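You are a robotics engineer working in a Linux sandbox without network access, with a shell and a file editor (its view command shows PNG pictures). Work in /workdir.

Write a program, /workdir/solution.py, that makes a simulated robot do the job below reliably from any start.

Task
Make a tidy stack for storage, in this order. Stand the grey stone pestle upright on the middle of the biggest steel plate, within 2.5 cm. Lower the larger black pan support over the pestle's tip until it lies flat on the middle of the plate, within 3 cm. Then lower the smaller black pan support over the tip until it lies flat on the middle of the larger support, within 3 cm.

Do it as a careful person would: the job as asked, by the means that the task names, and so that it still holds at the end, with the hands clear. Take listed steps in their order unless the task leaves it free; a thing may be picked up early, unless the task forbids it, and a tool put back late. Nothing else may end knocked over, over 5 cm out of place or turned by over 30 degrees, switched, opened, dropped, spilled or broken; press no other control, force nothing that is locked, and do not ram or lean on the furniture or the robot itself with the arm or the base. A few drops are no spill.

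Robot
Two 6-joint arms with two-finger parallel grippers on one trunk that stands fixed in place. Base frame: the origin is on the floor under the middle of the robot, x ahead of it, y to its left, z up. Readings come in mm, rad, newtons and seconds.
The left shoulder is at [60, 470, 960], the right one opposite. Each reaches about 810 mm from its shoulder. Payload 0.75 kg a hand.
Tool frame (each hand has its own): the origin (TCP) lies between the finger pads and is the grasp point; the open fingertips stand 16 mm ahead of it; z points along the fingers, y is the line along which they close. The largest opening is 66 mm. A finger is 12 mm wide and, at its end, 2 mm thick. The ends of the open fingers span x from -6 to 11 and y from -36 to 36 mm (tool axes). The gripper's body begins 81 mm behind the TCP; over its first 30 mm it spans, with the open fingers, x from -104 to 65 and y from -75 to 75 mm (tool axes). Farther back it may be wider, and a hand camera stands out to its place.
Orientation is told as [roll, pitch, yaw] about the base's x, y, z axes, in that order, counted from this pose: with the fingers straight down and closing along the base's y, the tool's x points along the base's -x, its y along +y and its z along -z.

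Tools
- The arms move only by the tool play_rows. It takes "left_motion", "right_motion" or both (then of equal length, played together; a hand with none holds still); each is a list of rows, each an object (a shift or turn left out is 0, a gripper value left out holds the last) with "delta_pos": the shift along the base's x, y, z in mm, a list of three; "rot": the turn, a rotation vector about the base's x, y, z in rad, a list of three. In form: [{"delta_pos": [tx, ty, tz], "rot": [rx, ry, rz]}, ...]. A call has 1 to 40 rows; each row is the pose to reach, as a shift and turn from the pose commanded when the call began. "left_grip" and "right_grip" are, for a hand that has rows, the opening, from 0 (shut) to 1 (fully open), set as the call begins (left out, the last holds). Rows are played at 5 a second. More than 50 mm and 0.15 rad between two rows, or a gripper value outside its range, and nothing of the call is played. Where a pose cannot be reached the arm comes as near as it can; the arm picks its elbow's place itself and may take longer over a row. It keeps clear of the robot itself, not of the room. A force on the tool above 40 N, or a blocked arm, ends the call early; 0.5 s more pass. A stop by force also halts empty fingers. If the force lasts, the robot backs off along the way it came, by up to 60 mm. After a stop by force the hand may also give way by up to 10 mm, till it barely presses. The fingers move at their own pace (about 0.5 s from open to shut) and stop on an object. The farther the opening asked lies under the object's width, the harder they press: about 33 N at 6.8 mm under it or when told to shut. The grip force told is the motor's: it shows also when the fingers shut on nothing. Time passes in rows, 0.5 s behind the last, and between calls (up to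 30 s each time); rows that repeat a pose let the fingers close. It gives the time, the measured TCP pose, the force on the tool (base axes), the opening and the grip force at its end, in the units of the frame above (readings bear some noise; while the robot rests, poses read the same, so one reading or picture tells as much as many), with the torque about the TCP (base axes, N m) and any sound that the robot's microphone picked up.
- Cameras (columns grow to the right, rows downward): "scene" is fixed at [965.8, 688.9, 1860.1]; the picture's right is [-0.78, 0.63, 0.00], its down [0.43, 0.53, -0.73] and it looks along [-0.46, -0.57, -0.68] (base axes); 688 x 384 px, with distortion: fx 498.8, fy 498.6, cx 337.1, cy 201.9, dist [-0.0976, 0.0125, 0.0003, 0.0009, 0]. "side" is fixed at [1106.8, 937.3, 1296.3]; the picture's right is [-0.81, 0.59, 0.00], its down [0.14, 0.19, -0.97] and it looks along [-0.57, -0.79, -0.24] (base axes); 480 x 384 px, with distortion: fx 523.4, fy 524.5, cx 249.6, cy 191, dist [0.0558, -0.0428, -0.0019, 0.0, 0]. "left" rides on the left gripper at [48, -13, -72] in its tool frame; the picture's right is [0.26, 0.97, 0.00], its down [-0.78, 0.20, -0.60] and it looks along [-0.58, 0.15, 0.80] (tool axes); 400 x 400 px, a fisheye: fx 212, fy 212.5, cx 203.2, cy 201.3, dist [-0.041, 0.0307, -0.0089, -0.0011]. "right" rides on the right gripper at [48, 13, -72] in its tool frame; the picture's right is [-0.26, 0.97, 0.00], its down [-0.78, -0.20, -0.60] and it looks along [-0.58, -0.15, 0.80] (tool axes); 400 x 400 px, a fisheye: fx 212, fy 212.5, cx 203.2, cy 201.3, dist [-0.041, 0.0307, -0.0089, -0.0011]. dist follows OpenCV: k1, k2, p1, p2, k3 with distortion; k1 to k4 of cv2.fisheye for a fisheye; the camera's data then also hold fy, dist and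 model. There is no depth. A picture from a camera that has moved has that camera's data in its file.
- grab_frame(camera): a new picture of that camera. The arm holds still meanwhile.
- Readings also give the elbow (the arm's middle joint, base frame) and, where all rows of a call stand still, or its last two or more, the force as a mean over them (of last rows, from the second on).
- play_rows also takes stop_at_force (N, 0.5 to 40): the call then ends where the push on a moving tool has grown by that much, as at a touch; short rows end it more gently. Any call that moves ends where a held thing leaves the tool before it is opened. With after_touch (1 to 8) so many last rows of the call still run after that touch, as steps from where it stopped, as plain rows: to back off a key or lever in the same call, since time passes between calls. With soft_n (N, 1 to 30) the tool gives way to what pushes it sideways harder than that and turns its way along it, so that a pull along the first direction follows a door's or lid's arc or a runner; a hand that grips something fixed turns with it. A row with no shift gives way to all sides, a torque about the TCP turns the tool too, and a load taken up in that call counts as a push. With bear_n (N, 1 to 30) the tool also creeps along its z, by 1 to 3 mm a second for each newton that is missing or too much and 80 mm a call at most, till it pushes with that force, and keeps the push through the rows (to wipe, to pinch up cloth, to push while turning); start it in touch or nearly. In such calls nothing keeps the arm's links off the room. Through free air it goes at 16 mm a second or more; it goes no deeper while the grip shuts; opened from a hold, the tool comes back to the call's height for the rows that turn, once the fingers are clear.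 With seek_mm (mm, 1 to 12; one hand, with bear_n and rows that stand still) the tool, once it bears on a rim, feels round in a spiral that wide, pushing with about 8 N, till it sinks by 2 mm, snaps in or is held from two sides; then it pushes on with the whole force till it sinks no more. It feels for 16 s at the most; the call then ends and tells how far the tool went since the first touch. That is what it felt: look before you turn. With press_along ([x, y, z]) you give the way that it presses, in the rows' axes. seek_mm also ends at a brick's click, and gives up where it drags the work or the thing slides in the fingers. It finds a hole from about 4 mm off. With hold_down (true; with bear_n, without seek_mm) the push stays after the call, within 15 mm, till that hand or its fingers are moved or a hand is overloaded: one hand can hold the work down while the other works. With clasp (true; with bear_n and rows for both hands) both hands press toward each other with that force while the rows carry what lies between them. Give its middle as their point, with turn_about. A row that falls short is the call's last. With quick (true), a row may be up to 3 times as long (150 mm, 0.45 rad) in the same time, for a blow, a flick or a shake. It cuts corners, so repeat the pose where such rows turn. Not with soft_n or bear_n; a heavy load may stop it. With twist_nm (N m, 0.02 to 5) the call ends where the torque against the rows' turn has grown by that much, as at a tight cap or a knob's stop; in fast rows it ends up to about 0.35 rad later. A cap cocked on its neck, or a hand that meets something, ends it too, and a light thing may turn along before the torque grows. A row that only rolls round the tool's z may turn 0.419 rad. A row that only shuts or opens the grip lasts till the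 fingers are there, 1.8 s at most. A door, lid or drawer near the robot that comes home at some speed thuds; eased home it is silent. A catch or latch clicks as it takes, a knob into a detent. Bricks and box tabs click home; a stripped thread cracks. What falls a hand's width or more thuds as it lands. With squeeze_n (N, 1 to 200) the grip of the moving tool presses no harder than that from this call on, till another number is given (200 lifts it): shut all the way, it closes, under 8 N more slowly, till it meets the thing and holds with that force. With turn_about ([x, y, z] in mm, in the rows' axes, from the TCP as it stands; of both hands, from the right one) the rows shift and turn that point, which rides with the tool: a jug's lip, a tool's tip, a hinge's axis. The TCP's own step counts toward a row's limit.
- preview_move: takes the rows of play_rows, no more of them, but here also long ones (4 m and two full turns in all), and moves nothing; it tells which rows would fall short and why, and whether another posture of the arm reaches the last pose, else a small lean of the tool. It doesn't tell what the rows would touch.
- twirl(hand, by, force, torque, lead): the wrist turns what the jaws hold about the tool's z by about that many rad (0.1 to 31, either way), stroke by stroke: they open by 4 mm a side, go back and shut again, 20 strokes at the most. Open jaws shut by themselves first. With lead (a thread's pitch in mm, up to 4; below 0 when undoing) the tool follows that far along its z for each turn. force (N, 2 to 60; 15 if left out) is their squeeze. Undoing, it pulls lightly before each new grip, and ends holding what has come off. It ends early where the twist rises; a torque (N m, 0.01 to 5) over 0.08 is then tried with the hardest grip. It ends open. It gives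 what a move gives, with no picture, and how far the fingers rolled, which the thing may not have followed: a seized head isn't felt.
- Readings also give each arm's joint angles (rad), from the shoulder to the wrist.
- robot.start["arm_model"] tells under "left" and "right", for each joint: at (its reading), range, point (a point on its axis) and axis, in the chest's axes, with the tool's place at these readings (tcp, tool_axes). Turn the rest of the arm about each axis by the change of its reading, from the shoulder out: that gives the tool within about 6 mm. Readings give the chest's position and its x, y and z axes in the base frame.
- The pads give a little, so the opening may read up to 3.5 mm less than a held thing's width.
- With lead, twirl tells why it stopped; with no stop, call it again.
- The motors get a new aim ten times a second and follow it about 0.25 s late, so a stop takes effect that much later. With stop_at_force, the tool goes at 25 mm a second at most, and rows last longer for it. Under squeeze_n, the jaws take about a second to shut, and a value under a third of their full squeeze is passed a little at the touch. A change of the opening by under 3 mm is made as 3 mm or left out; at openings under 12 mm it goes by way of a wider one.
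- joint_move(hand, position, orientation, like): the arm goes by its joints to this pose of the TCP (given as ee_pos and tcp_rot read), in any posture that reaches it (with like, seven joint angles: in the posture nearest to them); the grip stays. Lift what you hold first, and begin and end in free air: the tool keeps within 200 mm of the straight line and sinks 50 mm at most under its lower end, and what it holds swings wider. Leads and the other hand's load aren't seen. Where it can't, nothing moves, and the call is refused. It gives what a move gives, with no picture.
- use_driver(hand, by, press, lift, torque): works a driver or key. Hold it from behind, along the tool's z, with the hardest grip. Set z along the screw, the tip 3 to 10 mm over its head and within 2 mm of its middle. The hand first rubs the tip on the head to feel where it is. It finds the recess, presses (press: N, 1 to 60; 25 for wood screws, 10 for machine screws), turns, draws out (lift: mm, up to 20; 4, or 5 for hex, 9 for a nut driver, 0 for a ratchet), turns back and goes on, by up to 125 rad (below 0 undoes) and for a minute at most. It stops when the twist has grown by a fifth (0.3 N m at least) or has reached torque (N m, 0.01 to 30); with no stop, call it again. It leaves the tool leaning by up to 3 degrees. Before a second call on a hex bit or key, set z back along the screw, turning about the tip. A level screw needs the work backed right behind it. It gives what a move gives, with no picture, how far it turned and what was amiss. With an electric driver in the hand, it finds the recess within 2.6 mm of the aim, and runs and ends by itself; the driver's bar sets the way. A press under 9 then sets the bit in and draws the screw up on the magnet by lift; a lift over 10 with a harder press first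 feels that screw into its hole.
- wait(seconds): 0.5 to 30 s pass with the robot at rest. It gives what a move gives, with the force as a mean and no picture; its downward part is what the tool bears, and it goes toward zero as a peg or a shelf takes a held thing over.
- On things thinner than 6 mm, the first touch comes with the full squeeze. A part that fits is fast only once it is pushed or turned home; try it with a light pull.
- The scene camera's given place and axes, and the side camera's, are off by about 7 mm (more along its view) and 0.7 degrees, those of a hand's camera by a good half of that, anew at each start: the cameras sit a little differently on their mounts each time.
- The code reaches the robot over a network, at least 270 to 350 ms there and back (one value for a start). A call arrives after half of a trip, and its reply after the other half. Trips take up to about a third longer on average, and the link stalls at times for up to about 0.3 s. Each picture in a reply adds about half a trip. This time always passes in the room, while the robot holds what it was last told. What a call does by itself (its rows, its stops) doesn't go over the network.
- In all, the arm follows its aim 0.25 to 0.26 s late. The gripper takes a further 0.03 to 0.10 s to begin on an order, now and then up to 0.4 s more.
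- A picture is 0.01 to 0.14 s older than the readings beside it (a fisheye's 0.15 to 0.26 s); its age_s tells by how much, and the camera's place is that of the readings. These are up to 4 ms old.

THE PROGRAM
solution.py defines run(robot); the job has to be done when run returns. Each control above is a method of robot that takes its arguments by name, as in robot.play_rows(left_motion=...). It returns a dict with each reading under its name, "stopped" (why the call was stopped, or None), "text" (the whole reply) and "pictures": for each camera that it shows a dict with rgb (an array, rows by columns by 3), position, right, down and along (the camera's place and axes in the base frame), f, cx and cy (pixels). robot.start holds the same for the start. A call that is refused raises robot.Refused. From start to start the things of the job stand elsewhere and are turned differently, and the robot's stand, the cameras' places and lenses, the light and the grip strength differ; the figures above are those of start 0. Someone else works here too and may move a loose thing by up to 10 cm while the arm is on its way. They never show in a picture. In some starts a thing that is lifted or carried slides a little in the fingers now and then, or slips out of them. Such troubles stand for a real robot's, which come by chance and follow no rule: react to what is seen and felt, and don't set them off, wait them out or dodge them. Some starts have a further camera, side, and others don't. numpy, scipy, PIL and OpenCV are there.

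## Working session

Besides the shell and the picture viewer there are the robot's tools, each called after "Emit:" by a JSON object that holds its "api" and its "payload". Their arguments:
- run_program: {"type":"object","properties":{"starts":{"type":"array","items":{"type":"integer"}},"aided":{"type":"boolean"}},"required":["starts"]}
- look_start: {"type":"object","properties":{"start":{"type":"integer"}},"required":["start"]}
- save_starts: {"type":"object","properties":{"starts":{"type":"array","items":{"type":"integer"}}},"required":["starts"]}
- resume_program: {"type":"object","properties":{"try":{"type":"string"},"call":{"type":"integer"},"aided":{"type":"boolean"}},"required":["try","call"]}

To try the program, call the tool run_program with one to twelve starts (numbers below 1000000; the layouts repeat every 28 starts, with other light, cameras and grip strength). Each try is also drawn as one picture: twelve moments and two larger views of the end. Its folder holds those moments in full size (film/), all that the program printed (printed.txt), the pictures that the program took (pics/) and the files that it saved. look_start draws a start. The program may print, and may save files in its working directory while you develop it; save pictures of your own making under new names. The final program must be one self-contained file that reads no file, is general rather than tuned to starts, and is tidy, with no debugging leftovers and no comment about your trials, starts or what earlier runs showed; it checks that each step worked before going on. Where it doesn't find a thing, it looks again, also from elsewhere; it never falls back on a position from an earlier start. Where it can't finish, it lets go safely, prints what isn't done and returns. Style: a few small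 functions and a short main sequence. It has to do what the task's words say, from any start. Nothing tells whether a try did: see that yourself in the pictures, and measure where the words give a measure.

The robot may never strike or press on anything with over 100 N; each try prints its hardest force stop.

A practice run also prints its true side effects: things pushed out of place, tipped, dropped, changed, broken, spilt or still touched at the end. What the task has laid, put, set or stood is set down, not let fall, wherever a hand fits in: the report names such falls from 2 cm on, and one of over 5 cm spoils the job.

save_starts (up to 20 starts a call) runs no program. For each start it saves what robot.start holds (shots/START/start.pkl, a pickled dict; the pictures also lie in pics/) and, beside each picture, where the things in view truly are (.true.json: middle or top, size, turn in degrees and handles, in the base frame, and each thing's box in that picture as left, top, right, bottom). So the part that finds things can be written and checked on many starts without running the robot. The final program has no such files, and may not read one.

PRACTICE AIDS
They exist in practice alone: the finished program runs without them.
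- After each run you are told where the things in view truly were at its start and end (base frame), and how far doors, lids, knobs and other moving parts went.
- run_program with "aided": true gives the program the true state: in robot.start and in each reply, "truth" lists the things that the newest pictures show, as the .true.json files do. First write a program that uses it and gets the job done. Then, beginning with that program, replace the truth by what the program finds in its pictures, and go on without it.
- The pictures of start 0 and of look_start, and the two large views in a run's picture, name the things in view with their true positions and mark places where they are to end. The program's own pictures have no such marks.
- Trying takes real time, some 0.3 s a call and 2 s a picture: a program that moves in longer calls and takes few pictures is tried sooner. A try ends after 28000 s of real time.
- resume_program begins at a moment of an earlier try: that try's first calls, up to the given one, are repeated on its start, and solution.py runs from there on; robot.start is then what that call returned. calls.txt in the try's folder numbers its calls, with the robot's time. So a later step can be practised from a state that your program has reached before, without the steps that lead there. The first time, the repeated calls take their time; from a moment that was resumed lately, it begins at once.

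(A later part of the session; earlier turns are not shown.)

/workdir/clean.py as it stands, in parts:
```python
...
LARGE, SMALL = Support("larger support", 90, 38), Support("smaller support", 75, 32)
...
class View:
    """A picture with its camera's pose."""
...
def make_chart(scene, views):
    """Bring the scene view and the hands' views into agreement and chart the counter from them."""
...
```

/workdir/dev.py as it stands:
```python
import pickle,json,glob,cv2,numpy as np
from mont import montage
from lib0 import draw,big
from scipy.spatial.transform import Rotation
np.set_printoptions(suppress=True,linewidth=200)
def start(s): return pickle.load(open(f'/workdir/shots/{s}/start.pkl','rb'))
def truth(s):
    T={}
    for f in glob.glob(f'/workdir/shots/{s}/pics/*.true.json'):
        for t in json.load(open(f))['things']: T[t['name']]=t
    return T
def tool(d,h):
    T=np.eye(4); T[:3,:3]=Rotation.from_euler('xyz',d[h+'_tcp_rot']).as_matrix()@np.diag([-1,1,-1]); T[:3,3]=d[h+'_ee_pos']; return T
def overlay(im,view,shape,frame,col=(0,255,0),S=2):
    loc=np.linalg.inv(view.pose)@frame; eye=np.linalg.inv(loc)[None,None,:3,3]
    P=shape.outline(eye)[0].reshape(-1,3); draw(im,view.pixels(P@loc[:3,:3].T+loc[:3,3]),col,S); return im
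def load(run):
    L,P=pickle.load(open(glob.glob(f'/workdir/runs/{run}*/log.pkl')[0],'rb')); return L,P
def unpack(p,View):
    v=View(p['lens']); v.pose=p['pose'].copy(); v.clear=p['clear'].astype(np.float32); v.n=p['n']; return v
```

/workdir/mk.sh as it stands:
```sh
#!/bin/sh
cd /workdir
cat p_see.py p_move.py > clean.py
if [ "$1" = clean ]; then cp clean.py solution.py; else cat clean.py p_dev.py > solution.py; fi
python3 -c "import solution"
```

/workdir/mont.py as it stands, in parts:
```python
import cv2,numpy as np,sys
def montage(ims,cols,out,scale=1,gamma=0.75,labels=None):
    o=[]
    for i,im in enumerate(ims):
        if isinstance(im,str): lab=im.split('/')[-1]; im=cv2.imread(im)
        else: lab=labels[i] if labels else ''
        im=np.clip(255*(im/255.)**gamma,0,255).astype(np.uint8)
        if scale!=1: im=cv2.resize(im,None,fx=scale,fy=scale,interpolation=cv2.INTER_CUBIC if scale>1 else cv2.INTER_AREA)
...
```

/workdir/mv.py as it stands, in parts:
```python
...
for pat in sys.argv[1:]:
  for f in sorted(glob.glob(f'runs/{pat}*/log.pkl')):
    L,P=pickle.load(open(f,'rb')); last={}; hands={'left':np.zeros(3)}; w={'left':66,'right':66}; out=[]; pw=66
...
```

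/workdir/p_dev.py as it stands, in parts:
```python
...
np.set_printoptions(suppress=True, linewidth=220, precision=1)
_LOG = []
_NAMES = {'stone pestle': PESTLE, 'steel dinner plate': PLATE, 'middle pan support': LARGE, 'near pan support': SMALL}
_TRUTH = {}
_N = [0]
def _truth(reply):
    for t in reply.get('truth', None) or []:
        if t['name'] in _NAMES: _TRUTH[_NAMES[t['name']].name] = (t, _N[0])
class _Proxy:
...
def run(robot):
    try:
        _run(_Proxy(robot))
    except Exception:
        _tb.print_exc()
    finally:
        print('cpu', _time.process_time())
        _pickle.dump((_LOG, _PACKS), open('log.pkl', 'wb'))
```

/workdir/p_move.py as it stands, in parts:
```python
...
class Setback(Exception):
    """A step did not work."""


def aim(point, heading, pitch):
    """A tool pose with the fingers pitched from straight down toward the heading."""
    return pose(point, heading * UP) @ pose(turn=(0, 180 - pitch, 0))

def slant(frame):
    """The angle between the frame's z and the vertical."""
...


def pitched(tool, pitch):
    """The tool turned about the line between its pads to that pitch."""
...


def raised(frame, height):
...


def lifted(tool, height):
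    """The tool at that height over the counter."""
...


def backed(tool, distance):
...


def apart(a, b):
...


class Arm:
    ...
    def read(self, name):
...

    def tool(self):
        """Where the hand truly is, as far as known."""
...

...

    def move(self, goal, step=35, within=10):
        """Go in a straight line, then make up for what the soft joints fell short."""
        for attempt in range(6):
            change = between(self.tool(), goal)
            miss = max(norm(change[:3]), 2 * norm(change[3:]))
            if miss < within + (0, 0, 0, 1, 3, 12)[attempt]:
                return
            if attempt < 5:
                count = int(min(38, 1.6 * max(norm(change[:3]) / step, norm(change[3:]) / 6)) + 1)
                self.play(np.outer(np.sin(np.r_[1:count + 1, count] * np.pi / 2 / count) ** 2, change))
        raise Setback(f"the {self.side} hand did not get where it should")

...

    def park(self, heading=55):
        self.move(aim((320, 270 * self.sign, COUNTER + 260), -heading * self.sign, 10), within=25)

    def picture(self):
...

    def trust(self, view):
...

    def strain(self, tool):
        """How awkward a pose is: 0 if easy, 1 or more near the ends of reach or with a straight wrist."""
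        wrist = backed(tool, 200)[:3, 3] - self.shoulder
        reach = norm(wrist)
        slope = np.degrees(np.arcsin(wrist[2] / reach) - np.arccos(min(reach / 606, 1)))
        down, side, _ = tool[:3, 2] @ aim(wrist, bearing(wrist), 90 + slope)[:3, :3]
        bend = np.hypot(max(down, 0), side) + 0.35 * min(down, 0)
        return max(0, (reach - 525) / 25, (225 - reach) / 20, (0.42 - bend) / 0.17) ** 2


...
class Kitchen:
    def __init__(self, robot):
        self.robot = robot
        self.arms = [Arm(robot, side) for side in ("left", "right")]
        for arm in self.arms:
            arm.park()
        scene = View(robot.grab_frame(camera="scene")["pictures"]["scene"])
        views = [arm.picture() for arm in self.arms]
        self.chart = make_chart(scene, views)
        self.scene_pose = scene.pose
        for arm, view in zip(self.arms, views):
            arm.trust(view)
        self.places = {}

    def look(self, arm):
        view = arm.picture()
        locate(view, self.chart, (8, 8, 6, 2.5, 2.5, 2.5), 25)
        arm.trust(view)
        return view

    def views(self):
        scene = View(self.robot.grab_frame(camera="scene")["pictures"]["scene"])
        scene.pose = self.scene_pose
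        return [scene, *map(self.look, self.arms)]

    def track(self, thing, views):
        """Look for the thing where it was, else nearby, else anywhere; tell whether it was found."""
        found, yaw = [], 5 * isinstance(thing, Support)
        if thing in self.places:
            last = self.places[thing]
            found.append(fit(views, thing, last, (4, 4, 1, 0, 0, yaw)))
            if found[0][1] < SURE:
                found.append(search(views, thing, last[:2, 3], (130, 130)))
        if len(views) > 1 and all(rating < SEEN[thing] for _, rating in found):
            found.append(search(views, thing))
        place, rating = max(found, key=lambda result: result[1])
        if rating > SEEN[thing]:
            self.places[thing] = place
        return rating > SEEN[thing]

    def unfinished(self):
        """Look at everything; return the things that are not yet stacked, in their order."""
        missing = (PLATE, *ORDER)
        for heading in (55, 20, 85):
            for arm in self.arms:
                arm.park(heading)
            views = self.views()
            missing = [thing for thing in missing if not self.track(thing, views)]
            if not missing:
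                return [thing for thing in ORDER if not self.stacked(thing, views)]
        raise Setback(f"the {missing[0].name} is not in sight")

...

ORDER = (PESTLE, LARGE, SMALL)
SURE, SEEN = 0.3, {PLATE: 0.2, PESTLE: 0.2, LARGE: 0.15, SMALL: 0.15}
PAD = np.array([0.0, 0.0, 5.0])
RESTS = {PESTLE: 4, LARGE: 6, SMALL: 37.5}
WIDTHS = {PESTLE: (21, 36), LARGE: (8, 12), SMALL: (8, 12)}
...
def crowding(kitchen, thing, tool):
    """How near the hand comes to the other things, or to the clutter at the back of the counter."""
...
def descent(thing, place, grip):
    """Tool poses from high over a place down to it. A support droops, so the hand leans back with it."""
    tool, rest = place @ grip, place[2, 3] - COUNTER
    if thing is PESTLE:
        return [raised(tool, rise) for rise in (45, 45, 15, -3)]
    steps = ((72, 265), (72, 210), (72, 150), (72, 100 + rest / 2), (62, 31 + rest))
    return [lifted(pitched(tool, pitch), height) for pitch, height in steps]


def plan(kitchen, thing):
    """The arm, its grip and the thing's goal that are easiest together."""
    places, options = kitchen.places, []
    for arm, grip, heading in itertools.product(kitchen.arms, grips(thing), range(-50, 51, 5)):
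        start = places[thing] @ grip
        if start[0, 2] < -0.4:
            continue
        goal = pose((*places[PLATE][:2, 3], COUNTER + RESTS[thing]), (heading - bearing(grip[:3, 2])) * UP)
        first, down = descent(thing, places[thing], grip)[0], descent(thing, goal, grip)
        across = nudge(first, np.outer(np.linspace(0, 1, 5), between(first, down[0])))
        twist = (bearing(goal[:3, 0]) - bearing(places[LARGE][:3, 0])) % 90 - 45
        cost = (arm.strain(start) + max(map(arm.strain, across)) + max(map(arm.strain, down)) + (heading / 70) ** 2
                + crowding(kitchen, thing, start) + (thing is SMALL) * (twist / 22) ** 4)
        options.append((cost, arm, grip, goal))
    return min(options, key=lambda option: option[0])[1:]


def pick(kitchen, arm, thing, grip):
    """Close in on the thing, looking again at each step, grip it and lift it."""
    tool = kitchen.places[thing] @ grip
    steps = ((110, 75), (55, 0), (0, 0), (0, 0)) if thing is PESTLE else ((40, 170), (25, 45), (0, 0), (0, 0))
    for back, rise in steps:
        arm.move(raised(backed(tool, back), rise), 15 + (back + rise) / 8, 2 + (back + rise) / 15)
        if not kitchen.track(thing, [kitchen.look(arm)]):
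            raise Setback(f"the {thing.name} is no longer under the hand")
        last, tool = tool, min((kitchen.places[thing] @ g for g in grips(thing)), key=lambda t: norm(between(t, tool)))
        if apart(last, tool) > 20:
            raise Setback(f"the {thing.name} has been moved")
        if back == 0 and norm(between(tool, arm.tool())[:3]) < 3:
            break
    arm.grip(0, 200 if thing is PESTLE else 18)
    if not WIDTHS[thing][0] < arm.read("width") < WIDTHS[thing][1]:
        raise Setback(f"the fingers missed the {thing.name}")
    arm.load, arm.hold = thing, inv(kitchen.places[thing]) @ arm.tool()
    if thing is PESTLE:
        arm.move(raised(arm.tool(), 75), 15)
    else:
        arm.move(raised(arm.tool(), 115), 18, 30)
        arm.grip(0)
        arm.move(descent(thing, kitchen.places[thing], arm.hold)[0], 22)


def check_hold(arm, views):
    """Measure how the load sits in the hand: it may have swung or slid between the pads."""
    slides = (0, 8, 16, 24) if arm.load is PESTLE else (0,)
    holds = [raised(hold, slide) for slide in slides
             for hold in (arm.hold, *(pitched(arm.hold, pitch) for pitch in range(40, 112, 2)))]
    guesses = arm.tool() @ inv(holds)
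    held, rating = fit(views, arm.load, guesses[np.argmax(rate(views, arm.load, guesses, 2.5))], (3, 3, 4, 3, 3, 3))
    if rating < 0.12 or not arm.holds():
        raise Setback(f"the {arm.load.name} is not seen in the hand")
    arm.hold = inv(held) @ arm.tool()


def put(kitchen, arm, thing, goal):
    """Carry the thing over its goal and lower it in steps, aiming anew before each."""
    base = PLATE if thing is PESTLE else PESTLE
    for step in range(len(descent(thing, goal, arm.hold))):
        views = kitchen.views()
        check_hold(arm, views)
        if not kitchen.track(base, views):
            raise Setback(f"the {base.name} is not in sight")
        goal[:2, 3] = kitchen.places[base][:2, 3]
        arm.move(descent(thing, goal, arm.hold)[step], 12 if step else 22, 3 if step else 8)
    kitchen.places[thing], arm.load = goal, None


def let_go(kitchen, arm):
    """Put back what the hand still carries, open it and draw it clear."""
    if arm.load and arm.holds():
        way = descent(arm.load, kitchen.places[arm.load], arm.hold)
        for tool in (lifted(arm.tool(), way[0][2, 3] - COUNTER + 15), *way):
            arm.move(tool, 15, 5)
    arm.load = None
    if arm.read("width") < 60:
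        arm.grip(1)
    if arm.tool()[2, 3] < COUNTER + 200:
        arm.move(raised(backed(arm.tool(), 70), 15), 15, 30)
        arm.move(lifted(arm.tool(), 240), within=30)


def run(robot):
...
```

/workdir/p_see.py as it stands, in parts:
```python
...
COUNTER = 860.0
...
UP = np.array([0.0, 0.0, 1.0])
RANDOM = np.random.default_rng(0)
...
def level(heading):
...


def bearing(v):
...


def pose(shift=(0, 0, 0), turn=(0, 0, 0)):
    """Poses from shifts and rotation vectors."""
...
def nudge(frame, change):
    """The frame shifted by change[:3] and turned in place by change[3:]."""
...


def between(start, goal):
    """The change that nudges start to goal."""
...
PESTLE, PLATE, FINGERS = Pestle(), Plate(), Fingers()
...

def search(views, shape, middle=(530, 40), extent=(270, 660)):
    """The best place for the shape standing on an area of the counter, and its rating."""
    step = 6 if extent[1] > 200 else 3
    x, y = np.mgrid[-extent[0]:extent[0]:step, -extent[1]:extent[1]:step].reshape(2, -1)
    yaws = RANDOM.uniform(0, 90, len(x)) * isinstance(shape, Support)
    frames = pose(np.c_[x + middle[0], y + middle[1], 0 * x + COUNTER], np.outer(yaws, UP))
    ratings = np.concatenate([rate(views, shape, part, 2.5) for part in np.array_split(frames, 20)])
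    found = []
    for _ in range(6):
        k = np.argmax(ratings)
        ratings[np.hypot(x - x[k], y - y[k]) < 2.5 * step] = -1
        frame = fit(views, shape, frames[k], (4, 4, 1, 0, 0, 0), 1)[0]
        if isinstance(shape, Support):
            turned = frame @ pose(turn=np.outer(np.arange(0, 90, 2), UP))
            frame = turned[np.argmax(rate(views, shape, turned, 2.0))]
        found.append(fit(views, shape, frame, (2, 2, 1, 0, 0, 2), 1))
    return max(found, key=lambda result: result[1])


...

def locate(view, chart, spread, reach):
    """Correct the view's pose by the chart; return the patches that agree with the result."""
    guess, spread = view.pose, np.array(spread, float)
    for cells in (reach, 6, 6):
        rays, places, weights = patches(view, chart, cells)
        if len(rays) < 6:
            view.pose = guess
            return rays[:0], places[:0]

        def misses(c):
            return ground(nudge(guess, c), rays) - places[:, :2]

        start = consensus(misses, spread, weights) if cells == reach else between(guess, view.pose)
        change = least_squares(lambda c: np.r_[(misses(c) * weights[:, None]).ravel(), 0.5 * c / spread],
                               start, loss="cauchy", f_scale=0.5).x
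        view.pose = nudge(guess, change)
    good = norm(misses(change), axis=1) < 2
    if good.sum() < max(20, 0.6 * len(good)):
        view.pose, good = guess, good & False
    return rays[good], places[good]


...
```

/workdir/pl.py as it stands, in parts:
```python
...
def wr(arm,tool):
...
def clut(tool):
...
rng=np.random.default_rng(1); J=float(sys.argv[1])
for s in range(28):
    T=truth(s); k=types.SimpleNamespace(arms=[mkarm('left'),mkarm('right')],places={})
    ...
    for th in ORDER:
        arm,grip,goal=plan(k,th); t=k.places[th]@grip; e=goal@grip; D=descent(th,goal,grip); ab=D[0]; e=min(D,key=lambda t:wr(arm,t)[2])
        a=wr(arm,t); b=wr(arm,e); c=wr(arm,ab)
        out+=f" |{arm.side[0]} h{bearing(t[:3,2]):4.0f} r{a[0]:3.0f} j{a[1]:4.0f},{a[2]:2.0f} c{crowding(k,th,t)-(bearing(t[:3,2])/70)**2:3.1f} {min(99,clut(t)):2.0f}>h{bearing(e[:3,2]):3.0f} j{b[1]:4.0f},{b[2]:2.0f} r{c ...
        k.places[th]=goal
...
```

```bash
cd /workdir && cat > mv2.py <<'E'
import glob,pickle,sys
from dev import *
N=('stone pestle','steel dinner plate','middle pan support','near pan support')
for f in sorted(glob.glob('runs/01[456]*/log.pkl')):
    L,P=pickle.load(open(f,'rb')); s=int(f.split('start')[1].split('/')[0]); T=truth(s)
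    e=[e for e in L if e[0]=='call'][0]; U={t['name']:t for t in e[4]['truth']}
    print(s,[round(float(np.linalg.norm(np.array(T[n]['centre'])-U[n]['centre']))) for n in N if n in U],end=' ')
print()
print([ (s,tuple(int(v) for v in truth(s)['stone pestle']['centre'][:2])) for s in range(28)])
E
python3 mv2.py
```

```text
0 [0, 0, 0, 0] 1 [0, 0, 0, 0] 2 [0, 0, 0, 0] 3 [0, 0, 0, 0] 4 [0, 0, 0, 0] 5 [0, 0, 0, 0] 6 [0, 0, 0, 0] 10 [0, 0, 0, 0] 13 [0, 0, 0, 0] 17 [0, 0, 0, 0] 18 [0, 0, 0, 0] 19 [0, 0, 0, 0] 20 [0, 0, 0, 0] 22 [0, 0, 0, 0] 24 [0, 0, 0, 0] 5 [0, 0, 0, 0] 7 [0, 0, 0, 0] 8 [0, 0, 0, 0] 9 [0, 0, 0, 0] 
[(0, (392, 122)), (1, (335, 133)), (2, (378, 122)), (3, (340, 104)), (4, (323, 125)), (5, (395, -17)), (6, (389, 25)), (7, (321, 238)), (8, (379, 30)), (9, (337, 77)), (10, (328, 75)), (11, (371, 52)), (12, (388, 225)), (13, (506, 197)), (14, (345, 104)), (15, (387, 133)), (16, (382, 122)), (17, (390, 178)), (18, (445, 171)), (19, (326, 209)), (20, (493, 267)), (21, (331, 66)), (22, (339, 11)), (23, (344, 94)), (24, (324, 3)), (25, (441, 285)), (26, (361, -37)), (27, (384, 185))]
```

```bash
cd /workdir && cat > rt.py <<'E'
import glob,pickle,sys,collections
from dev import *; from clean import *
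D=collections.defaultdict(list)
for pat in sys.argv[1:]:
  for f in sorted(glob.glob(f'runs/{pat}*/log.pkl')):
    L,P=pickle.load(open(f,'rb'))
    for e in L:
        if e[0] in('fit','search') and e[2]!='fingers' and e[7] and e[5][2,3]<905 and abs(e[5][2,2])>0.9999:
            t=e[7][0]; d=norm(e[5][:2,3]-t['centre'][:2]); good=d<18 and t.get('tilt',0)<5
            D[e[2],len(e[3]),good].append((round(float(e[6]),2),f[5:-8].replace('_start','.'),e[1]))
for k in sorted(D):
    v=sorted(D[k],reverse=not k[2]); print(k,len(v),'median',v[len(v)//2][0],' '.join(f'{a}@{b}:{c}' for a,b,c in v[:6]))
E
python3 rt.py 014 015 016 | cut -c1-220
```

```text
('larger support', 1, np.False_) 1 median 0.12 0.12@016.7:54
('larger support', 1, True) 65 median 0.41 0.29@016.7:54 0.31@015.3:53 0.33@015.3:49 0.34@015.6:84 0.34@016.20:52 0.34@016.20:58
('larger support', 3, np.False_) 103 median 0.02 0.06@016.7:218 0.06@016.7:188 0.06@016.7:143 0.05@016.7:88 0.04@016.7:223 0.04@016.7:208
('larger support', 3, True) 196 median 0.43 0.15@015.5:99 0.16@015.5:99 0.16@015.5:138 0.16@015.5:138 0.26@015.5:106 0.26@015.5:106
('pestle', 1, np.False_) 36 median 0.22 0.35@015.5:67 0.26@016.10:29 0.25@016.13:61 0.25@016.13:55 0.25@016.13:49 0.25@016.10:65
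('pestle', 1, True) 90 median 0.43 0.16@016.10:47 0.18@016.10:11 0.19@016.10:65 0.19@016.10:77 0.2@016.10:41 0.2@016.10:59
('pestle', 3, np.False_) 40 median 0.24 0.32@016.13:65 0.31@016.13:119 0.31@016.13:110 0.31@016.13:101 0.31@016.13:92 0.31@016.13:83
('pestle', 3, True) 317 median 0.41 0.25@016.10:33 0.27@016.10:27 0.3@016.24:73 0.3@016.9:128 0.31@015.5:8 0.31@015.5:27
('plate', 3, True) 187 median 0.44 0.32@015.4:37 0.33@016.8:42 0.34@016.8:32 0.35@015.2:176 0.35@015.3:91 0.35@015.3:130
('smaller support', 1, True) 58 median 0.4 0.28@015.6:126 0.28@015.6:126 0.3@015.3:97 0.31@015.6:130 0.32@015.6:128 0.33@016.22:179
('smaller support', 3, np.False_) 4 median 0.02 0.05@016.17:155 0.02@016.5:135 0.02@016.22:214 0.02@015.3:130
('smaller support', 3, True) 201 median 0.48 0.21@015.3:130 0.26@016.5:135 0.29@016.22:214 0.29@016.22:214 0.3@016.17:155 0.33@014.0:123
```

```bash
cd /workdir && cp p_move.py bak/p_move_v2.py && cp p_see.py bak/p_see_v2.py && python3 - <<'E'
import re
s=open('p_move.py').read()
def rep(a,b):
    global s
    assert s.count(a)==1,(s.count(a),a); s=s.replace(a,b)

rep('''    def move(self, goal, step=35, within=10):
        """Go in a straight line, then make up for what the soft joints fell short."""
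        for attempt in range(6):
            change = between(self.tool(), goal)
            miss = max(norm(change[:3]), 2 * norm(change[3:]))
            if miss < within + (0, 0, 0, 1, 3, 12)[attempt]:
                return
            if attempt < 5:
''','''    def move(self, goal, step=35, within=10, passes=5):
        """Go in a straight line, then make up for what the soft joints fell short."""
        for done in range(passes + 1):
            change = between(self.tool(), goal)
            miss = max(norm(change[:3]), 2 * norm(change[3:]))
            if miss < within + (12 if done == passes else max(0, 2 * done - 5)):
                return
            if done < passes:
''')
rep('''        """How awkward a pose is: 0 if easy, 1 or more near the ends of reach or with a straight wrist."""''',
    '''        """How awkward a pose is: 0 if easy, 1 or more near the ends of reach or with a straight or folded wrist."""''')
rep('''        down, side, _ = tool''','''        down, side, along = tool''')
rep('''(0.42 - bend) / 0.17) ** 2''','''(0.42 - bend) / 0.17, (-0.25 - along) / 0.15) ** 2''')
rep('''        view = arm.picture()
        locate(view, self.chart, (8, 8, 6, 2.5, 2.5, 2.5), 25)
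        arm.trust(view)
        return view
''','''        """A picture from the hand, located on the chart from several first guesses of its tilt."""
        view = arm.picture()
        guess, found = view.pose, []
        for tilt in (0, -4, 4):
            view.pose = guess
            found.append((len(locate(view, self.chart, (8, 8, 6, 2.5, 2.5, 2.5), 25, tilt)[0]), view.pose))
            if found[-1][0] > 60:
                break
        view.pose = max(found, key=lambda result: result[0])[1]
        arm.trust(view)
        return view
''')
rep('''            if found[0][1] < SURE:
                found.append(search(views, thing, last[:2, 3], (130, 130)))
        if len(views) > 1 and all(rating < SEEN[thing] for _, rating in found):
            found.append(search(views, thing))
        place, rating = max(found, key=lambda result: result[1])
''','''            if found[0][1] < SURE:
                found.append(search(views, thing, last[:2, 3], 130))
        if len(views) > 1 and all(rating < SURE for _, rating in found):
            found.append(search(views, thing))
        place, rating = found[np.argmax([rating - 0.04 * k for k, (_, rating) in enumerate(found)])]
''')
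rep('''        return [raised(tool, rise) for rise in (45, 45, 15, -3)]
    steps = ((72, 265), (72, 210), (72, 150), (72, 100 + rest / 2), (62, 31 + rest))
    return [lifted(pitched(tool, pitch), height) for pitch, height in steps]
''','''        return [raised(tool, rise) for rise in (45, 15, -3)]
    steps = ((72, 275), (72, 210), (72, 150), (72, 100 + rest / 2), (62, 31 + rest))
    return [lifted(pitched(tool, pitch), height) for pitch, height in steps]


def aloft(thing, place, grip):
    """The tool pose with the thing lifted from its place; a support goes high, so well inside the counter's edge."""
    return pose(((thing is not PESTLE) * max(0, 470 - place[0, 3]), 0, 0)) @ descent(thing, place, grip)[0]


def route(thing, goal, grip):
    """The descent to the goal, after a stop short of it, where the hand's camera still sees the counter."""
    way = descent(thing, goal, grip)
    return [pose(-120 * level(bearing(way[0][:3, 2]))) @ way[0], *way]
''')
rep('''def plan(kitchen, thing):
    """The arm, its grip and the thing's goal that are easiest together."""''','''def plan(kitchen, thing, variety):
    """The arm, its grip and the thing's goal that are easiest together; with variety, one of the easier choices."""''')
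rep('''        first, down = descent(thing, places[thing], grip)[0], descent(thing, goal, grip)
        across = nudge(first, np.outer(np.linspace(0, 1, 5), between(first, down[0])))
''','''        first, down = aloft(thing, places[thing], grip), route(thing, goal, grip)
        across = nudge(first, np.outer(np.linspace(0, 1, 12), between(first, down[0])))
''')
rep('''        options.append((cost, arm, grip, goal))''','''        options.append((cost + variety * RANDOM.random(), arm, grip, goal))''')
rep('''        arm.move(descent(thing, kitchen.places[thing], arm.hold)[0], 22)''','''        arm.move(aloft(thing, kitchen.places[thing], arm.hold), 22, 15)''')
rep('''range(40, 112, 2)''','''range(40, 124, 2)''')
rep('''        raise Setback(f"the {arm.load.name} is not seen in the hand")
    arm.hold = inv(held) @ arm.tool()
''','''        raise Setback(f"the {arm.load.name} is not seen in the hand")
    arm.hold = inv(held) @ arm.tool()
    if slant(held) > 33:
        raise Setback(f"the {arm.load.name} hangs too steeply")
''')
rep('''    base = PLATE if thing is PESTLE else PESTLE
    for step in range(len(descent(thing, goal, arm.hold))):
''','''    base, last = PLATE if thing is PESTLE else PESTLE, len(route(thing, goal, arm.hold)) - 1
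    for step in range(last + 1):
''')
rep('''        arm.move(descent(thing, goal, arm.hold)[step], 12 if step else 22, 3 if step else 8)
''','''        pace, within = ((22, 10), (18, 5), (12, 3))[min(step, 2)]
        arm.move(route(thing, goal, arm.hold)[step], pace, within, 2 if step == last else 5)
''')
rep('''        for tool in (lifted(arm.tool(), way[0][2, 3] - COUNTER + 15), *way):
            arm.move(tool, 15, 5)
    arm.load = None
''','''        for tool in (lifted(arm.tool(), way[0][2, 3] - COUNTER + 15), *way):
            arm.move(tool, 15, 5, 2 if tool is way[-1] else 5)
    elif arm.load:
        arm.move(raised(arm.tool(), 40), within=15)
    arm.load = None
''')
rep('''        arm.move(raised(backed(arm.tool(), 70), 15), 15, 30)''','''        arm.move(raised(backed(arm.tool(), 40), 50), 15, 30)''')
open('p_move.py','w').write(s)

s=open('p_see.py').read()
rep('''def search(views, shape, middle=(530, 40), extent=(270, 660)):
    """The best place for the shape standing on an area of the counter, and its rating."""
    step = 6 if extent[1] > 200 else 3
    x, y = np.mgrid[-extent[0]:extent[0]:step, -extent[1]:extent[1]:step].reshape(2, -1)
    yaws = RANDOM.uniform(0, 90, len(x)) * isinstance(shape, Support)
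    frames = pose(np.c_[x + middle[0], y + middle[1], 0 * x + COUNTER], np.outer(yaws, UP))
''','''def search(views, shape, middle=(0, 0), extent=1000):
    """The best place for the shape standing on the counter within reach, or on a part of it, and its rating."""
    step = 6 if extent > 200 else 3
    low, high = np.clip(np.add(middle, [[-extent], [extent]]), (280, -620), (780, 700))
    x, y = np.mgrid[low[0]:high[0]:step, low[1]:high[1]:step].reshape(2, -1)
    yaws = RANDOM.uniform(0, 90, len(x)) * isinstance(shape, Support)
    frames = pose(np.c_[x, y, 0 * x + COUNTER], np.outer(yaws, UP))
''')
rep('''def locate(view, chart, spread, reach):
    """Correct the view's pose by the chart; return the patches that agree with the result."""
    guess, spread = view.pose, np.array(spread, float)
''','''def locate(view, chart, spread, reach, tilt=0):
    """Correct the view's pose by the chart, starting at that tilt; return the patches that agree with the result."""
    guess, spread = view.pose, np.array(spread, float)
    view.pose = guess @ pose(turn=(tilt, 0, 0))
''')
open('p_see.py','w').write(s)
E
sed -n '/^def run/,$p' p_move.py
```

```text
def run(robot):
    kitchen, todo = Kitchen(robot), ORDER
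    for attempts_left in range(12, -1, -1):
        try:
            for arm in kitchen.arms:
                let_go(kitchen, arm)
            todo = kitchen.unfinished()
            if not (todo and attempts_left):
                break
            arm, grip, goal = plan(kitchen, todo[0])
            pick(kitchen, arm, todo[0], grip)
            put(kitchen, arm, todo[0], goal)
        except (Setback, robot.Refused) as setback:
            print("Setback:", setback)
    print("Not done: " + ", ".join(thing.name for thing in todo) if todo else "The stack is complete.")
```

```bash
cd /workdir && python3 - <<'E'
s=open('p_move.py').read()
def rep(a,b):
    global s
    assert s.count(a)==1,(s.count(a),a); s=s.replace(a,b)
rep('''    """A step did not work."""
''','''    """A step did not work."""


class Lost(Exception):
    """A thing is nowhere to be seen."""
''')
rep('''        self.robot = robot
        self.arms = [Arm(robot, side) for side in ("left", "right")]
        for arm in self.arms:
            arm.park()
        scene = View(robot.grab_frame(camera="scene")["pictures"]["scene"])
        views = [arm.picture() for arm in self.arms]
        self.chart = make_chart(scene, views)
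        self.scene_pose = scene.pose
        for arm, view in zip(self.arms, views):
            arm.trust(view)
        self.places = {}
''','''        self.robot, self.chart, self.scene_pose, self.places = robot, None, None, {}
        self.arms = [Arm(robot, side) for side in ("left", "right")]
''')
rep('''        scene = View(self.robot.grab_frame(camera="scene")["pictures"]["scene"])
        scene.pose = self.scene_pose
        return [scene, *map(self.look, self.arms)]
''','''        """The scene camera's picture and both hands'; the first ones also make the chart."""
        scene = View(self.robot.grab_frame(camera="scene")["pictures"]["scene"])
        if self.chart is None:
            views = [arm.picture() for arm in self.arms]
            self.chart, self.scene_pose = make_chart(scene, views), scene.pose
            for arm, view in zip(self.arms, views):
                arm.trust(view)
        scene.pose = self.scene_pose
        return [scene, *map(self.look, self.arms)]
''')
rep('''        for heading in (55, 20, 85):''','''        for heading in (55, 20, 85, 40, 70):''')
rep('''        raise Setback(f"the {missing[0].name} is not in sight")''','''        raise Lost(f"the {missing[0].name} is not in sight")''')
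rep('''    def park(self, heading=55):''','''    def park(self, heading):''')
rep('''RESTS = {''','''GUIDES = {PESTLE: PLATE, LARGE: PESTLE, SMALL: PESTLE}
RESTS = {''')
rep('''        goal = pose((*places[PLATE][:2, 3], COUNTER + RESTS[thing]), (heading - bearing(grip[:3, 2])) * UP)''',
    '''        goal = pose((*places[GUIDES[thing]][:2, 3], COUNTER + RESTS[thing]), (heading - bearing(grip[:3, 2])) * UP)''')
rep('''    base, last = PLATE if thing is PESTLE else PESTLE, len(route(thing, goal, arm.hold)) - 1''','''    guide, last = GUIDES[thing], len(route(thing, goal, arm.hold)) - 1''')
rep('''        if not kitchen.track(base, views):
            raise Setback(f"the {base.name} is not in sight")
        goal[:2, 3] = kitchen.places[base][:2, 3]
''','''        if not kitchen.track(guide, views) or apart(goal, kitchen.places[guide]) > 20:
            raise Setback(f"the {guide.name} is not where it was")
        goal[:2, 3] = kitchen.places[guide][:2, 3]
''')
rep('''        way = descent(arm.load, kitchen.places[arm.load], arm.hold)
        for tool in (lifted(arm.tool(), way[0][2, 3] - COUNTER + 15), *way):
            arm.move(tool, 15, 5, 2 if tool is way[-1] else 5)
''','''        high = aloft(arm.load, kitchen.places[arm.load], arm.hold)
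        *_, low, down = descent(arm.load, kitchen.places[arm.load], arm.hold)
        for tool in (lifted(arm.tool(), high[2, 3] - COUNTER + 15), high, low):
            arm.move(tool, 15, 15)
        arm.move(down, 12, 4, 2)
''')
i=s.index('def run(robot)')
s=s[:i]+'''def run(robot):
    kitchen, todo, setbacks = Kitchen(robot), ORDER, 0
    for rounds_left in range(14, -1, -1):
        try:
            for arm in kitchen.arms:
                let_go(kitchen, arm)
            todo = kitchen.unfinished()
            if not (todo and rounds_left):
                break
            arm, grip, goal = plan(kitchen, todo[0], variety=0.2 * setbacks)
            pick(kitchen, arm, todo[0], grip)
            put(kitchen, arm, todo[0], goal)
            setbacks = 0
        except (Setback, robot.Refused) as setback:
            print("Setback:", setback)
            setbacks += 1
        except Lost as lost:
            print("Giving up:", lost)
            break
    print("Not done: " + ", ".join(thing.name for thing in todo) if todo else "The stack is complete.")
'''
open('p_move.py','w').write(s)

s=open('p_dev.py').read()
s=s.replace("_LOG = []\n","_LOG = []\nimport builtins as _b\n_OUT = []\ndef print(*a):\n    line = ' '.join(map(str, a)); _OUT.append(line)\n    if not line.startswith((' ', '[')): _b.print(f'[{_N[0]}]', line[:110])\n",1)
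s=s.replace("        _pickle.dump(","        open('log.txt', 'w').write('\\n'.join(_OUT) + '\\n')\n        _pickle.dump(")
s=s.replace("        print('cpu', _time.process_time())\n","        print(' cpu', _time.process_time())\n")
open('p_dev.py','w').write(s)

s=open('pl.py').read()
s=s.replace("arm,grip,goal=plan(k,th);","arm,grip,goal=plan(k,th,0);").replace("D=descent(th,goal,grip); ab=D[0]; e=min(D,key=lambda t:wr(arm,t)[2])","D=route(th,goal,grip); ab=D[1]; e=min(D,key=lambda t:wr(arm,t)[2]); F=aloft(th,k.places[th],grip); A=nudge(F,np.outer(np.linspace(0,1,30),between(F,D[0]))); sm=max(map(arm.strain,[t,*A,*D])); mb=min(wr(arm,x)[2] for x in A)")
s=s.replace("r{c[0]:3.0f} {min(99,clut(e)):2.0f}\"","r{c[0]:3.0f} b{mb:2.0f} s{sm:3.1f}\"").replace(" c{crowding(k,th,t)-(bearing(t[:3,2])/70)**2:3.1f}","").replace(" j{a[1]:4.0f},{a[2]:2.0f}"," {a[2]:3.0f}")
s=s.replace("for s in range(28):","for s in range(int(sys.argv[2]),28,2):")
open('pl.py','w').write(s)
E
./mk.sh && time (python3 pl.py 0 0 > a.txt & python3 pl.py 0 1 > b.txt; wait); sort -n a.txt b.txt
```

```text
 0 |l h  -1 r392  54 99>h-25 j  55,24 r542 b27 s0.5 |r h -45 r363  76 99>h 25 j -95,24 r527 b36 s0.0 |l h  48 r452  83 99>h-20 j  84,28 r528 b42 s0.0
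 1 |l h  -2 r360  59 99>h-25 j  55,24 r542 b27 s0.5 |r h -45 r423  80 99>h 25 j -95,24 r527 b36 s0.0 |l h  37 r348  73 99>h-20 j  84,28 r528 b42 s0.0
 2 |l h   5 r404  62 99>h-25 j  55,24 r542 b27 s0.5 |r h -39 r316  68 99>h 25 j -95,24 r527 b36 s0.0 |l h  48 r375  82 99>h-20 j  84,28 r528 b42 s0.0
 3 |l h  -0 r394  62 99>h-10 j  66,36 r529 b44 s0.0 |r h  -5 r222  52 99>h 30 j -85,21 r555 b31 s1.4 |l h  59 r307  69 99>h-10 j  84,37 r515 b55 s0.0
 4 |l h   6 r388  68 99>h-25 j  55,24 r542 b27 s0.5 |r h -49 r377  80 99>h 25 j -95,24 r527 b36 s0.0 |l h -92 r349  78 99>h-15 j  80,35 r539 b 6 s3.4
 5 |r h  -3 r500  66 99>h 25 j -64,21 r556 b21 s1.5 |r h -42 r354  64 96>h 20 j -95,23 r531 b34 s0.1 |l h  46 r398  81 99>h-30 j  95,17 r575 b24 s3.9
 6 |l h  -2 r476  60 99>h-25 j  55,24 r542 b27 s0.5 |r h -57 r471  93 99>h 25 j -95,24 r527 b36 s1.5 |l h  33 r272  60 99>h-20 j  84,28 r528 b42 s0.0
 7 |l h   2 r273  59 99>h-25 j  55,24 r542 b27 s0.5 |r h  -1 r192  51 99>h 25 j -95,24 r527 b36 s2.7 |l h  47 r340  66 99>h-20 j  84,28 r528 b42 s0.0
 8 |l h   7 r494  70 99>h-25 j  55,24 r542 b27 s0.5 |r h -59 r422  85 99>h 25 j -95,24 r527 b36 s0.1 |l h -88 r388  82 87>h-15 j  80,35 r539 b 6 s3.4
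 9 |l h  -2 r413  62 99>h-25 j  55,24 r542 b27 s0.5 |r h -41 r324  67 99>h 25 j -95,24 r527 b36 s0.0 |l h  51 r381  82 99>h-20 j  84,28 r528 b42 s0.0
10 |l h  -6 r401  59 99>h-10 j  66,36 r529 b44 s0.0 |r h -17 r290  63 99>h 30 j -85,21 r555 b31 s1.4 |l h -79 r318  74 99>h -5 j  79,43 r529 b 6 s3.4
11 |l h   3 r460  65 99>h-25 j  55,24 r542 b27 s0.5 |r h -66 r450  95 99>h 25 j -95,24 r527 b36 s1.6 |l h  15 r260  54 99>h-20 j  84,28 r528 b42 s0.0
12 |l h   6 r321  54 99>h-10 j  66,36 r529 b44 s0.0 |r h -44 r372  80 99>h 30 j -85,21 r555 b31 s1.4 |l h  40 r331  70 99>h-10 j  84,37 r515 b55 s0.0
13 |l h  -1 r395  37 68>h-25 j  55,24 r542 b27 s0.5 |r h -28 r336  70 99>h 25 j -95,24 r527 b36 s0.0 |l h  37 r323  68 99>h-20 j  84,28 r528 b42 s0.0
14 |l h  -0 r396  61 99>h-25 j  55,24 r542 b27 s0.5 |r h -39 r280  68 99>h 25 j -95,24 r527 b36 s0.0 |l h  54 r348  80 99>h-20 j  84,28 r528 b42 s0.0
15 |l h   4 r394  59 99>h-25 j  55,24 r542 b27 s0.5 |r h -46 r333  73 99>h 25 j -95,24 r527 b36 s0.0 |l h  49 r351  74 99>h-20 j  84,28 r528 b42 s0.0
16 |l h  -5 r378  51 99>h-25 j  55,24 r542 b27 s0.5 |r h -54 r454  87 99>h 25 j -95,24 r527 b36 s0.1 |l h  67 r402  83 99>h-20 j  84,28 r528 b42 s0.0
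17 |l h  -1 r343  50 99>h-10 j  66,36 r529 b44 s0.0 |r h -58 r498  95 99>h 35 j -92,14 r548 b22 s2.9 |l h  45 r310  69 99>h-10 j  84,37 r515 b55 s0.0
18 |l h  -6 r365  40 99>h-35 j  57,17 r568 b17 s3.0 |r h  90 r383  87 99>h 10 j -87,38 r526 b 7 s3.2 |l h  63 r431  86 99>h-30 j  79,19 r546 b29 s0.7
19 |l h   6 r312  63 99>h-35 j  57,17 r568 b17 s3.0 |r h -19 r237  60 99>h 10 j -87,38 r526 b57 s0.0 |l h  45 r445  82 99>h-30 j  79,19 r546 b29 s0.7
20 |l h   8 r359  41 76>h-10 j  66,36 r529 b43 s0.0 |r h  11 r240  44 99>h 30 j -85,21 r555 b31 s1.4 |l h  47 r316  70 99>h-10 j  84,37 r515 b55 s0.0
21 |l h  -2 r422  63 99>h-25 j  55,24 r542 b27 s0.5 |r h   5 r203  45 99>h 25 j -95,24 r527 b36 s1.2 |l h  67 r387  87 99>h-20 j  84,28 r528 b42 s0.2
22 |r h   2 r497  67 99>h 20 j -62,26 r527 b32 s0.0 |r h  73 r338  79 99>h  5 j -81,44 r540 b 7 s3.2 |l h  49 r382  85 99>h-30 j  79,19 r546 b29 s0.7
23 |l h   2 r410  64 99>h-25 j  55,24 r542 b27 s0.5 |r h -57 r484  93 99>h 25 j -95,24 r527 b36 s1.9 |l h  40 r359  73 99>h-20 j  84,28 r528 b42 s0.0
24 |r h   1 r489  69 99>h 20 j -62,26 r527 b32 s0.0 |r h -82 r433  93 99>h 10 j -87,38 r526 b57 s2.0 |l h  49 r391  86 99>h-30 j  79,19 r546 b29 s0.7
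25 |l h  -0 r294  36 99>h-10 j  66,36 r529 b36 s0.0 |r h -27 r384  70 99>h 30 j -85,21 r555 b31 s1.4 |l h  47 r275  64 99>h-10 j  84,37 r515 b55 s0.0
26 |r h   0 r462  64 99>h 20 j -62,26 r527 b32 s0.0 |r h -19 r217  59 99>h 10 j -87,38 r526 b57 s0.2 |l h  46 r414  84 99>h-30 j  79,19 r546 b29 s0.7
27 |l h   1 r340  53 99>h-10 j  66,36 r529 b44 s0.0 |r h -49 r393  84 99>h 30 j -85,21 r555 b31 s1.4 |l h  49 r392  81 99>h-10 j  84,37 r515 b55 s0.0
real	0m14.923s
user	0m29.231s
sys	0m0.145s
```

```bash
cd /workdir && python3 - <<'E'
s=open('p_move.py').read()
a=s[s.index('def aloft'):s.index('def route')]
b='''def aloft(thing, place, grip):
    """The tool pose for carrying the thing off. A support goes high, so it is kept well inside the counter's edge."""
    tool = descent(thing, place, grip)[0]
    return tool if thing is PESTLE else pose((max(0, 470 - place[0, 3]), 0, 0)) @ pitched(tool, ALOFT)


'''
s=s.replace(a,b).replace("ORDER = (","import os; ALOFT=float(os.environ.get('A',50))\nORDER = (")
open('p_move.py','w').write(s)
E
./mk.sh; for A in 60 50 40; do echo A=$A; (A=$A python3 pl.py 0 0 > a.txt & A=$A python3 pl.py 0 1 > b.txt; wait); sort -n a.txt b.txt | awk -F'|' '{print $1"|"$3"|"$4}' | grep -E "^( 4| 5| 7| 8|10|17|18|21|22|23|24) "; done
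```

```text
A=60
 4 |r h -49 r377  80 99>h 25 j -95,24 r527 b36 s0.0 |l h -92 r349  78 99>h-15 j  80,35 r539 b12 s1.5
 5 |r h -42 r354  64 96>h 20 j -95,23 r531 b34 s0.1 |l h  46 r398  81 99>h-30 j  95,17 r575 b24 s3.9
 7 |r h  -1 r192  51 99>h 25 j -95,24 r527 b36 s2.7 |l h  47 r340  66 99>h-20 j  84,28 r528 b42 s0.0
 8 |r h -59 r422  85 99>h 25 j -95,24 r527 b36 s0.0 |l h -88 r388  82 87>h-15 j  80,35 r539 b12 s1.6
10 |r h -17 r290  63 99>h 30 j -85,21 r555 b31 s1.4 |l h -79 r318  74 99>h -5 j  79,43 r529 b14 s1.1
17 |r h -58 r498  95 99>h 35 j -92,14 r548 b22 s4.6 |l h  45 r310  69 99>h-10 j  84,37 r515 b55 s0.0
18 |r h  90 r383  87 99>h 10 j -87,38 r526 b13 s1.4 |l h  63 r431  86 99>h-30 j  79,19 r546 b29 s0.7
21 |r h   5 r203  45 99>h 25 j -95,24 r527 b36 s1.2 |l h  67 r387  87 99>h-20 j  84,28 r528 b42 s0.1
22 |r h  73 r338  79 99>h  5 j -81,44 r540 b15 s1.0 |l h  49 r382  85 99>h-30 j  79,19 r546 b29 s0.7
23 |r h -57 r484  93 99>h 25 j -95,24 r527 b36 s3.4 |l h  40 r359  73 99>h-20 j  84,28 r528 b42 s0.0
24 |r h -82 r433  93 99>h 10 j -87,38 r526 b57 s1.6 |l h  49 r391  86 99>h-30 j  79,19 r546 b29 s0.7
A=50
 4 |r h -49 r377  80 99>h 25 j -95,24 r527 b36 s0.0 |l h -92 r349  78 99>h-15 j  80,35 r539 b17 s0.6
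 5 |r h -42 r354  64 96>h 20 j -95,23 r531 b34 s0.1 |l h  46 r398  81 99>h-30 j  95,17 r575 b24 s3.9
 7 |r h  89 r344  76 99>h 20 j -88,30 r538 b16 s0.7 |l h -43 r275  54 99>h-20 j  84,28 r528 b22 s0.1
 8 |r h -59 r422  85 99>h 25 j -95,24 r527 b36 s0.1 |l h -88 r388  82 87>h-15 j  80,35 r539 b17 s0.6
10 |r h -17 r290  63 99>h 30 j -85,21 r555 b31 s1.4 |l h -79 r318  74 99>h -5 j  79,43 r529 b20 s0.2
17 |r h -58 r498  95 99>h 35 j -92,14 r548 b22 s6.1 |l h  45 r310  69 99>h-10 j  84,37 r515 b55 s0.0
18 |r h  90 r383  87 99>h 10 j -87,38 r526 b18 s0.5 |l h  63 r431  86 99>h-30 j  79,19 r546 b29 s0.7
21 |r h   5 r203  45 99>h 25 j -95,24 r527 b36 s1.2 |l h  67 r387  87 99>h-20 j  84,28 r528 b42 s0.1
22 |r h  73 r338  79 99>h 10 j -87,38 r526 b20 s0.2 |l h  49 r382  85 99>h-30 j  79,19 r546 b29 s0.7
23 |r h -57 r484  93 99>h 25 j -95,24 r527 b36 s4.8 |l h  40 r359  73 99>h-20 j  84,28 r528 b42 s0.0
24 |r h -82 r433  93 99>h 10 j -87,38 r526 b57 s1.4 |l h  49 r391  86 99>h-30 j  79,19 r546 b29 s0.7
A=40
 4 |r h -49 r377  80 99>h 25 j -95,24 r527 b36 s0.0 |l h -92 r349  78 99>h-20 j  84,28 r528 b20 s0.2
 5 |r h -42 r354  64 96>h 20 j -95,23 r531 b34 s0.1 |l h  46 r398  81 99>h-35 j  82,10 r570 b16 s3.2
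 7 |r h  89 r344  76 99>h 25 j -95,24 r527 b18 s0.4 |l h -43 r275  54 99>h-20 j  84,28 r528 b28 s0.0
 8 |r h -59 r422  85 99>h 25 j -95,24 r527 b36 s0.4 |l h -88 r388  82 87>h-20 j  84,28 r528 b20 s0.2
10 |r h -17 r290  63 99>h 30 j -85,21 r555 b31 s1.4 |l h -79 r318  74 99>h-10 j  84,37 r515 b24 s0.0
17 |r h -58 r498  95 99>h 35 j -92,14 r548 b22 s7.4 |l h  45 r310  69 99>h-10 j  84,37 r515 b55 s0.0
18 |r h  90 r383  87 99>h 10 j -87,38 r526 b23 s0.5 |l h  63 r431  86 99>h-30 j  79,19 r546 b29 s0.7
21 |r h   5 r203  45 99>h 25 j -95,24 r527 b36 s1.2 |l h  67 r387  87 99>h-20 j  84,28 r528 b42 s0.3
22 |r h  73 r338  79 99>h 10 j -87,38 r526 b25 s0.0 |l h  49 r382  85 99>h-30 j  79,19 r546 b29 s0.7
23 |r h -57 r484  93 99>h 25 j -95,24 r527 b36 s6.1 |l h  40 r359  73 99>h-20 j  84,28 r528 b42 s0.0
24 |r h -82 r433  93 99>h 10 j -87,38 r526 b57 s1.6 |l h  49 r391  86 99>h-30 j  79,19 r546 b29 s0.7
```

```bash
cd /workdir && python3 - <<'E'
s=open('p_move.py').read()
a=s[s.index('def aloft'):s.index('def route')]
b='''def aloft(thing, place, grip):
    """The tool pose for carrying the thing off. A support goes high, so it is kept well inside the counter's edge."""
    tool = descent(thing, place, grip)[0]
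    if thing is PESTLE:
        return tool
    tool = lifted(pitched(tool, ALOFT), 250)
    return pose((max(0, 330 - backed(tool, 115)[0, 3]), 0, 0)) @ tool


'''
s=s.replace(a,b)
open('p_move.py','w').write(s)
E
./mk.sh; for A in 50; do echo A=$A; (A=$A python3 pl.py 0 0 > a.txt & A=$A python3 pl.py 0 1 > b.txt; wait); sort -n a.txt b.txt | awk -F'|' '{print $1"|"$3"|"$4}' ; done
```

```text
A=50
 0 |r h -45 r363  76 99>h 25 j -95,24 r527 b36 s0.0 |l h  48 r452  83 99>h-20 j  84,28 r528 b42 s0.0
 1 |r h -45 r423  80 99>h 25 j -95,24 r527 b36 s0.0 |l h  37 r348  73 99>h-20 j  84,28 r528 b42 s0.0
 2 |r h -39 r316  68 99>h 25 j -95,24 r527 b36 s0.0 |l h  48 r375  82 99>h-20 j  84,28 r528 b42 s0.0
 3 |r h  -5 r222  52 99>h 30 j -85,21 r555 b31 s1.4 |l h -31 r233  56 99>h-10 j  84,37 r515 b25 s0.0
 4 |r h -49 r377  80 99>h 25 j -95,24 r527 b36 s0.0 |l h -92 r349  78 99>h-20 j  84,28 r528 b15 s1.0
 5 |r h -42 r354  64 96>h 20 j -95,23 r531 b34 s0.1 |l h  46 r398  81 99>h-30 j  95,17 r575 b24 s3.9
 6 |r h -57 r471  93 99>h 25 j -95,24 r527 b36 s0.6 |l h  33 r272  60 99>h-20 j  84,28 r528 b42 s0.0
 7 |r h  89 r344  76 99>h 20 j -88,30 r538 b15 s0.8 |l h  47 r340  66 99>h-20 j  84,28 r528 b42 s0.0
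 8 |r h -59 r422  85 99>h 25 j -95,24 r527 b36 s0.0 |l h -88 r388  82 87>h-15 j  80,35 r539 b16 s0.7
 9 |r h -41 r324  67 99>h 25 j -95,24 r527 b36 s0.0 |l h  51 r381  82 99>h-20 j  84,28 r528 b42 s0.0
10 |r h -17 r290  63 99>h 30 j -85,21 r555 b31 s1.4 |l h -79 r318  74 99>h -5 j  79,43 r529 b20 s0.2
11 |r h -66 r450  95 99>h 25 j -95,24 r527 b36 s0.9 |l h  15 r260  54 99>h-20 j  84,28 r528 b42 s0.0
12 |r h -44 r372  80 99>h 30 j -85,21 r555 b31 s1.4 |l h  40 r331  70 99>h-10 j  84,37 r515 b55 s0.0
13 |r h -28 r336  70 99>h 25 j -95,24 r527 b36 s0.0 |l h  37 r323  68 99>h-20 j  84,28 r528 b42 s0.0
14 |r h -39 r280  68 99>h 25 j -95,24 r527 b36 s0.0 |l h  54 r348  80 99>h-20 j  84,28 r528 b42 s0.0
15 |r h -46 r333  73 99>h 25 j -95,24 r527 b36 s0.0 |l h  49 r351  74 99>h-20 j  84,28 r528 b42 s0.0
16 |r h -54 r454  87 99>h 25 j -95,24 r527 b36 s0.0 |l h  67 r402  83 99>h-20 j  84,28 r528 b42 s0.0
17 |r h -58 r498  95 99>h 35 j -92,14 r548 b22 s2.1 |l h  45 r310  69 99>h-10 j  84,37 r515 b55 s0.0
18 |r h  90 r383  87 99>h 10 j -87,38 r526 b17 s0.6 |l h  63 r431  86 99>h-30 j  79,19 r546 b29 s0.7
19 |r h -19 r237  60 99>h 10 j -87,38 r526 b57 s0.0 |l h  45 r445  82 99>h-30 j  79,19 r546 b29 s0.7
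20 |r h  11 r240  44 99>h 30 j -85,21 r555 b31 s1.4 |l h -43 r222  55 99>h-10 j  84,37 r515 b25 s0.0
21 |r h   5 r203  45 99>h 25 j -95,24 r527 b36 s1.2 |l h  67 r387  87 99>h-20 j  84,28 r528 b42 s0.1
22 |r h  73 r338  79 99>h 10 j -87,38 r526 b19 s0.3 |l h  49 r382  85 99>h-30 j  79,19 r546 b29 s0.7
23 |r h -57 r484  93 99>h 25 j -95,24 r527 b36 s1.0 |l h  40 r359  73 99>h-20 j  84,28 r528 b42 s0.0
24 |r h -82 r433  93 99>h 10 j -87,38 r526 b57 s0.7 |l h  49 r391  86 99>h-30 j  79,19 r546 b29 s0.7
25 |r h -27 r384  70 99>h 30 j -85,21 r555 b31 s1.4 |l h -43 r260  61 99>h-10 j  84,37 r515 b24 s0.0
26 |r h -19 r217  59 99>h 10 j -87,38 r526 b57 s0.2 |l h  46 r414  84 99>h-30 j  79,19 r546 b29 s0.7
27 |r h -49 r393  84 99>h 30 j -85,21 r555 b31 s1.4 |l h  49 r392  81 99>h-10 j  84,37 r515 b55 s0.0
```

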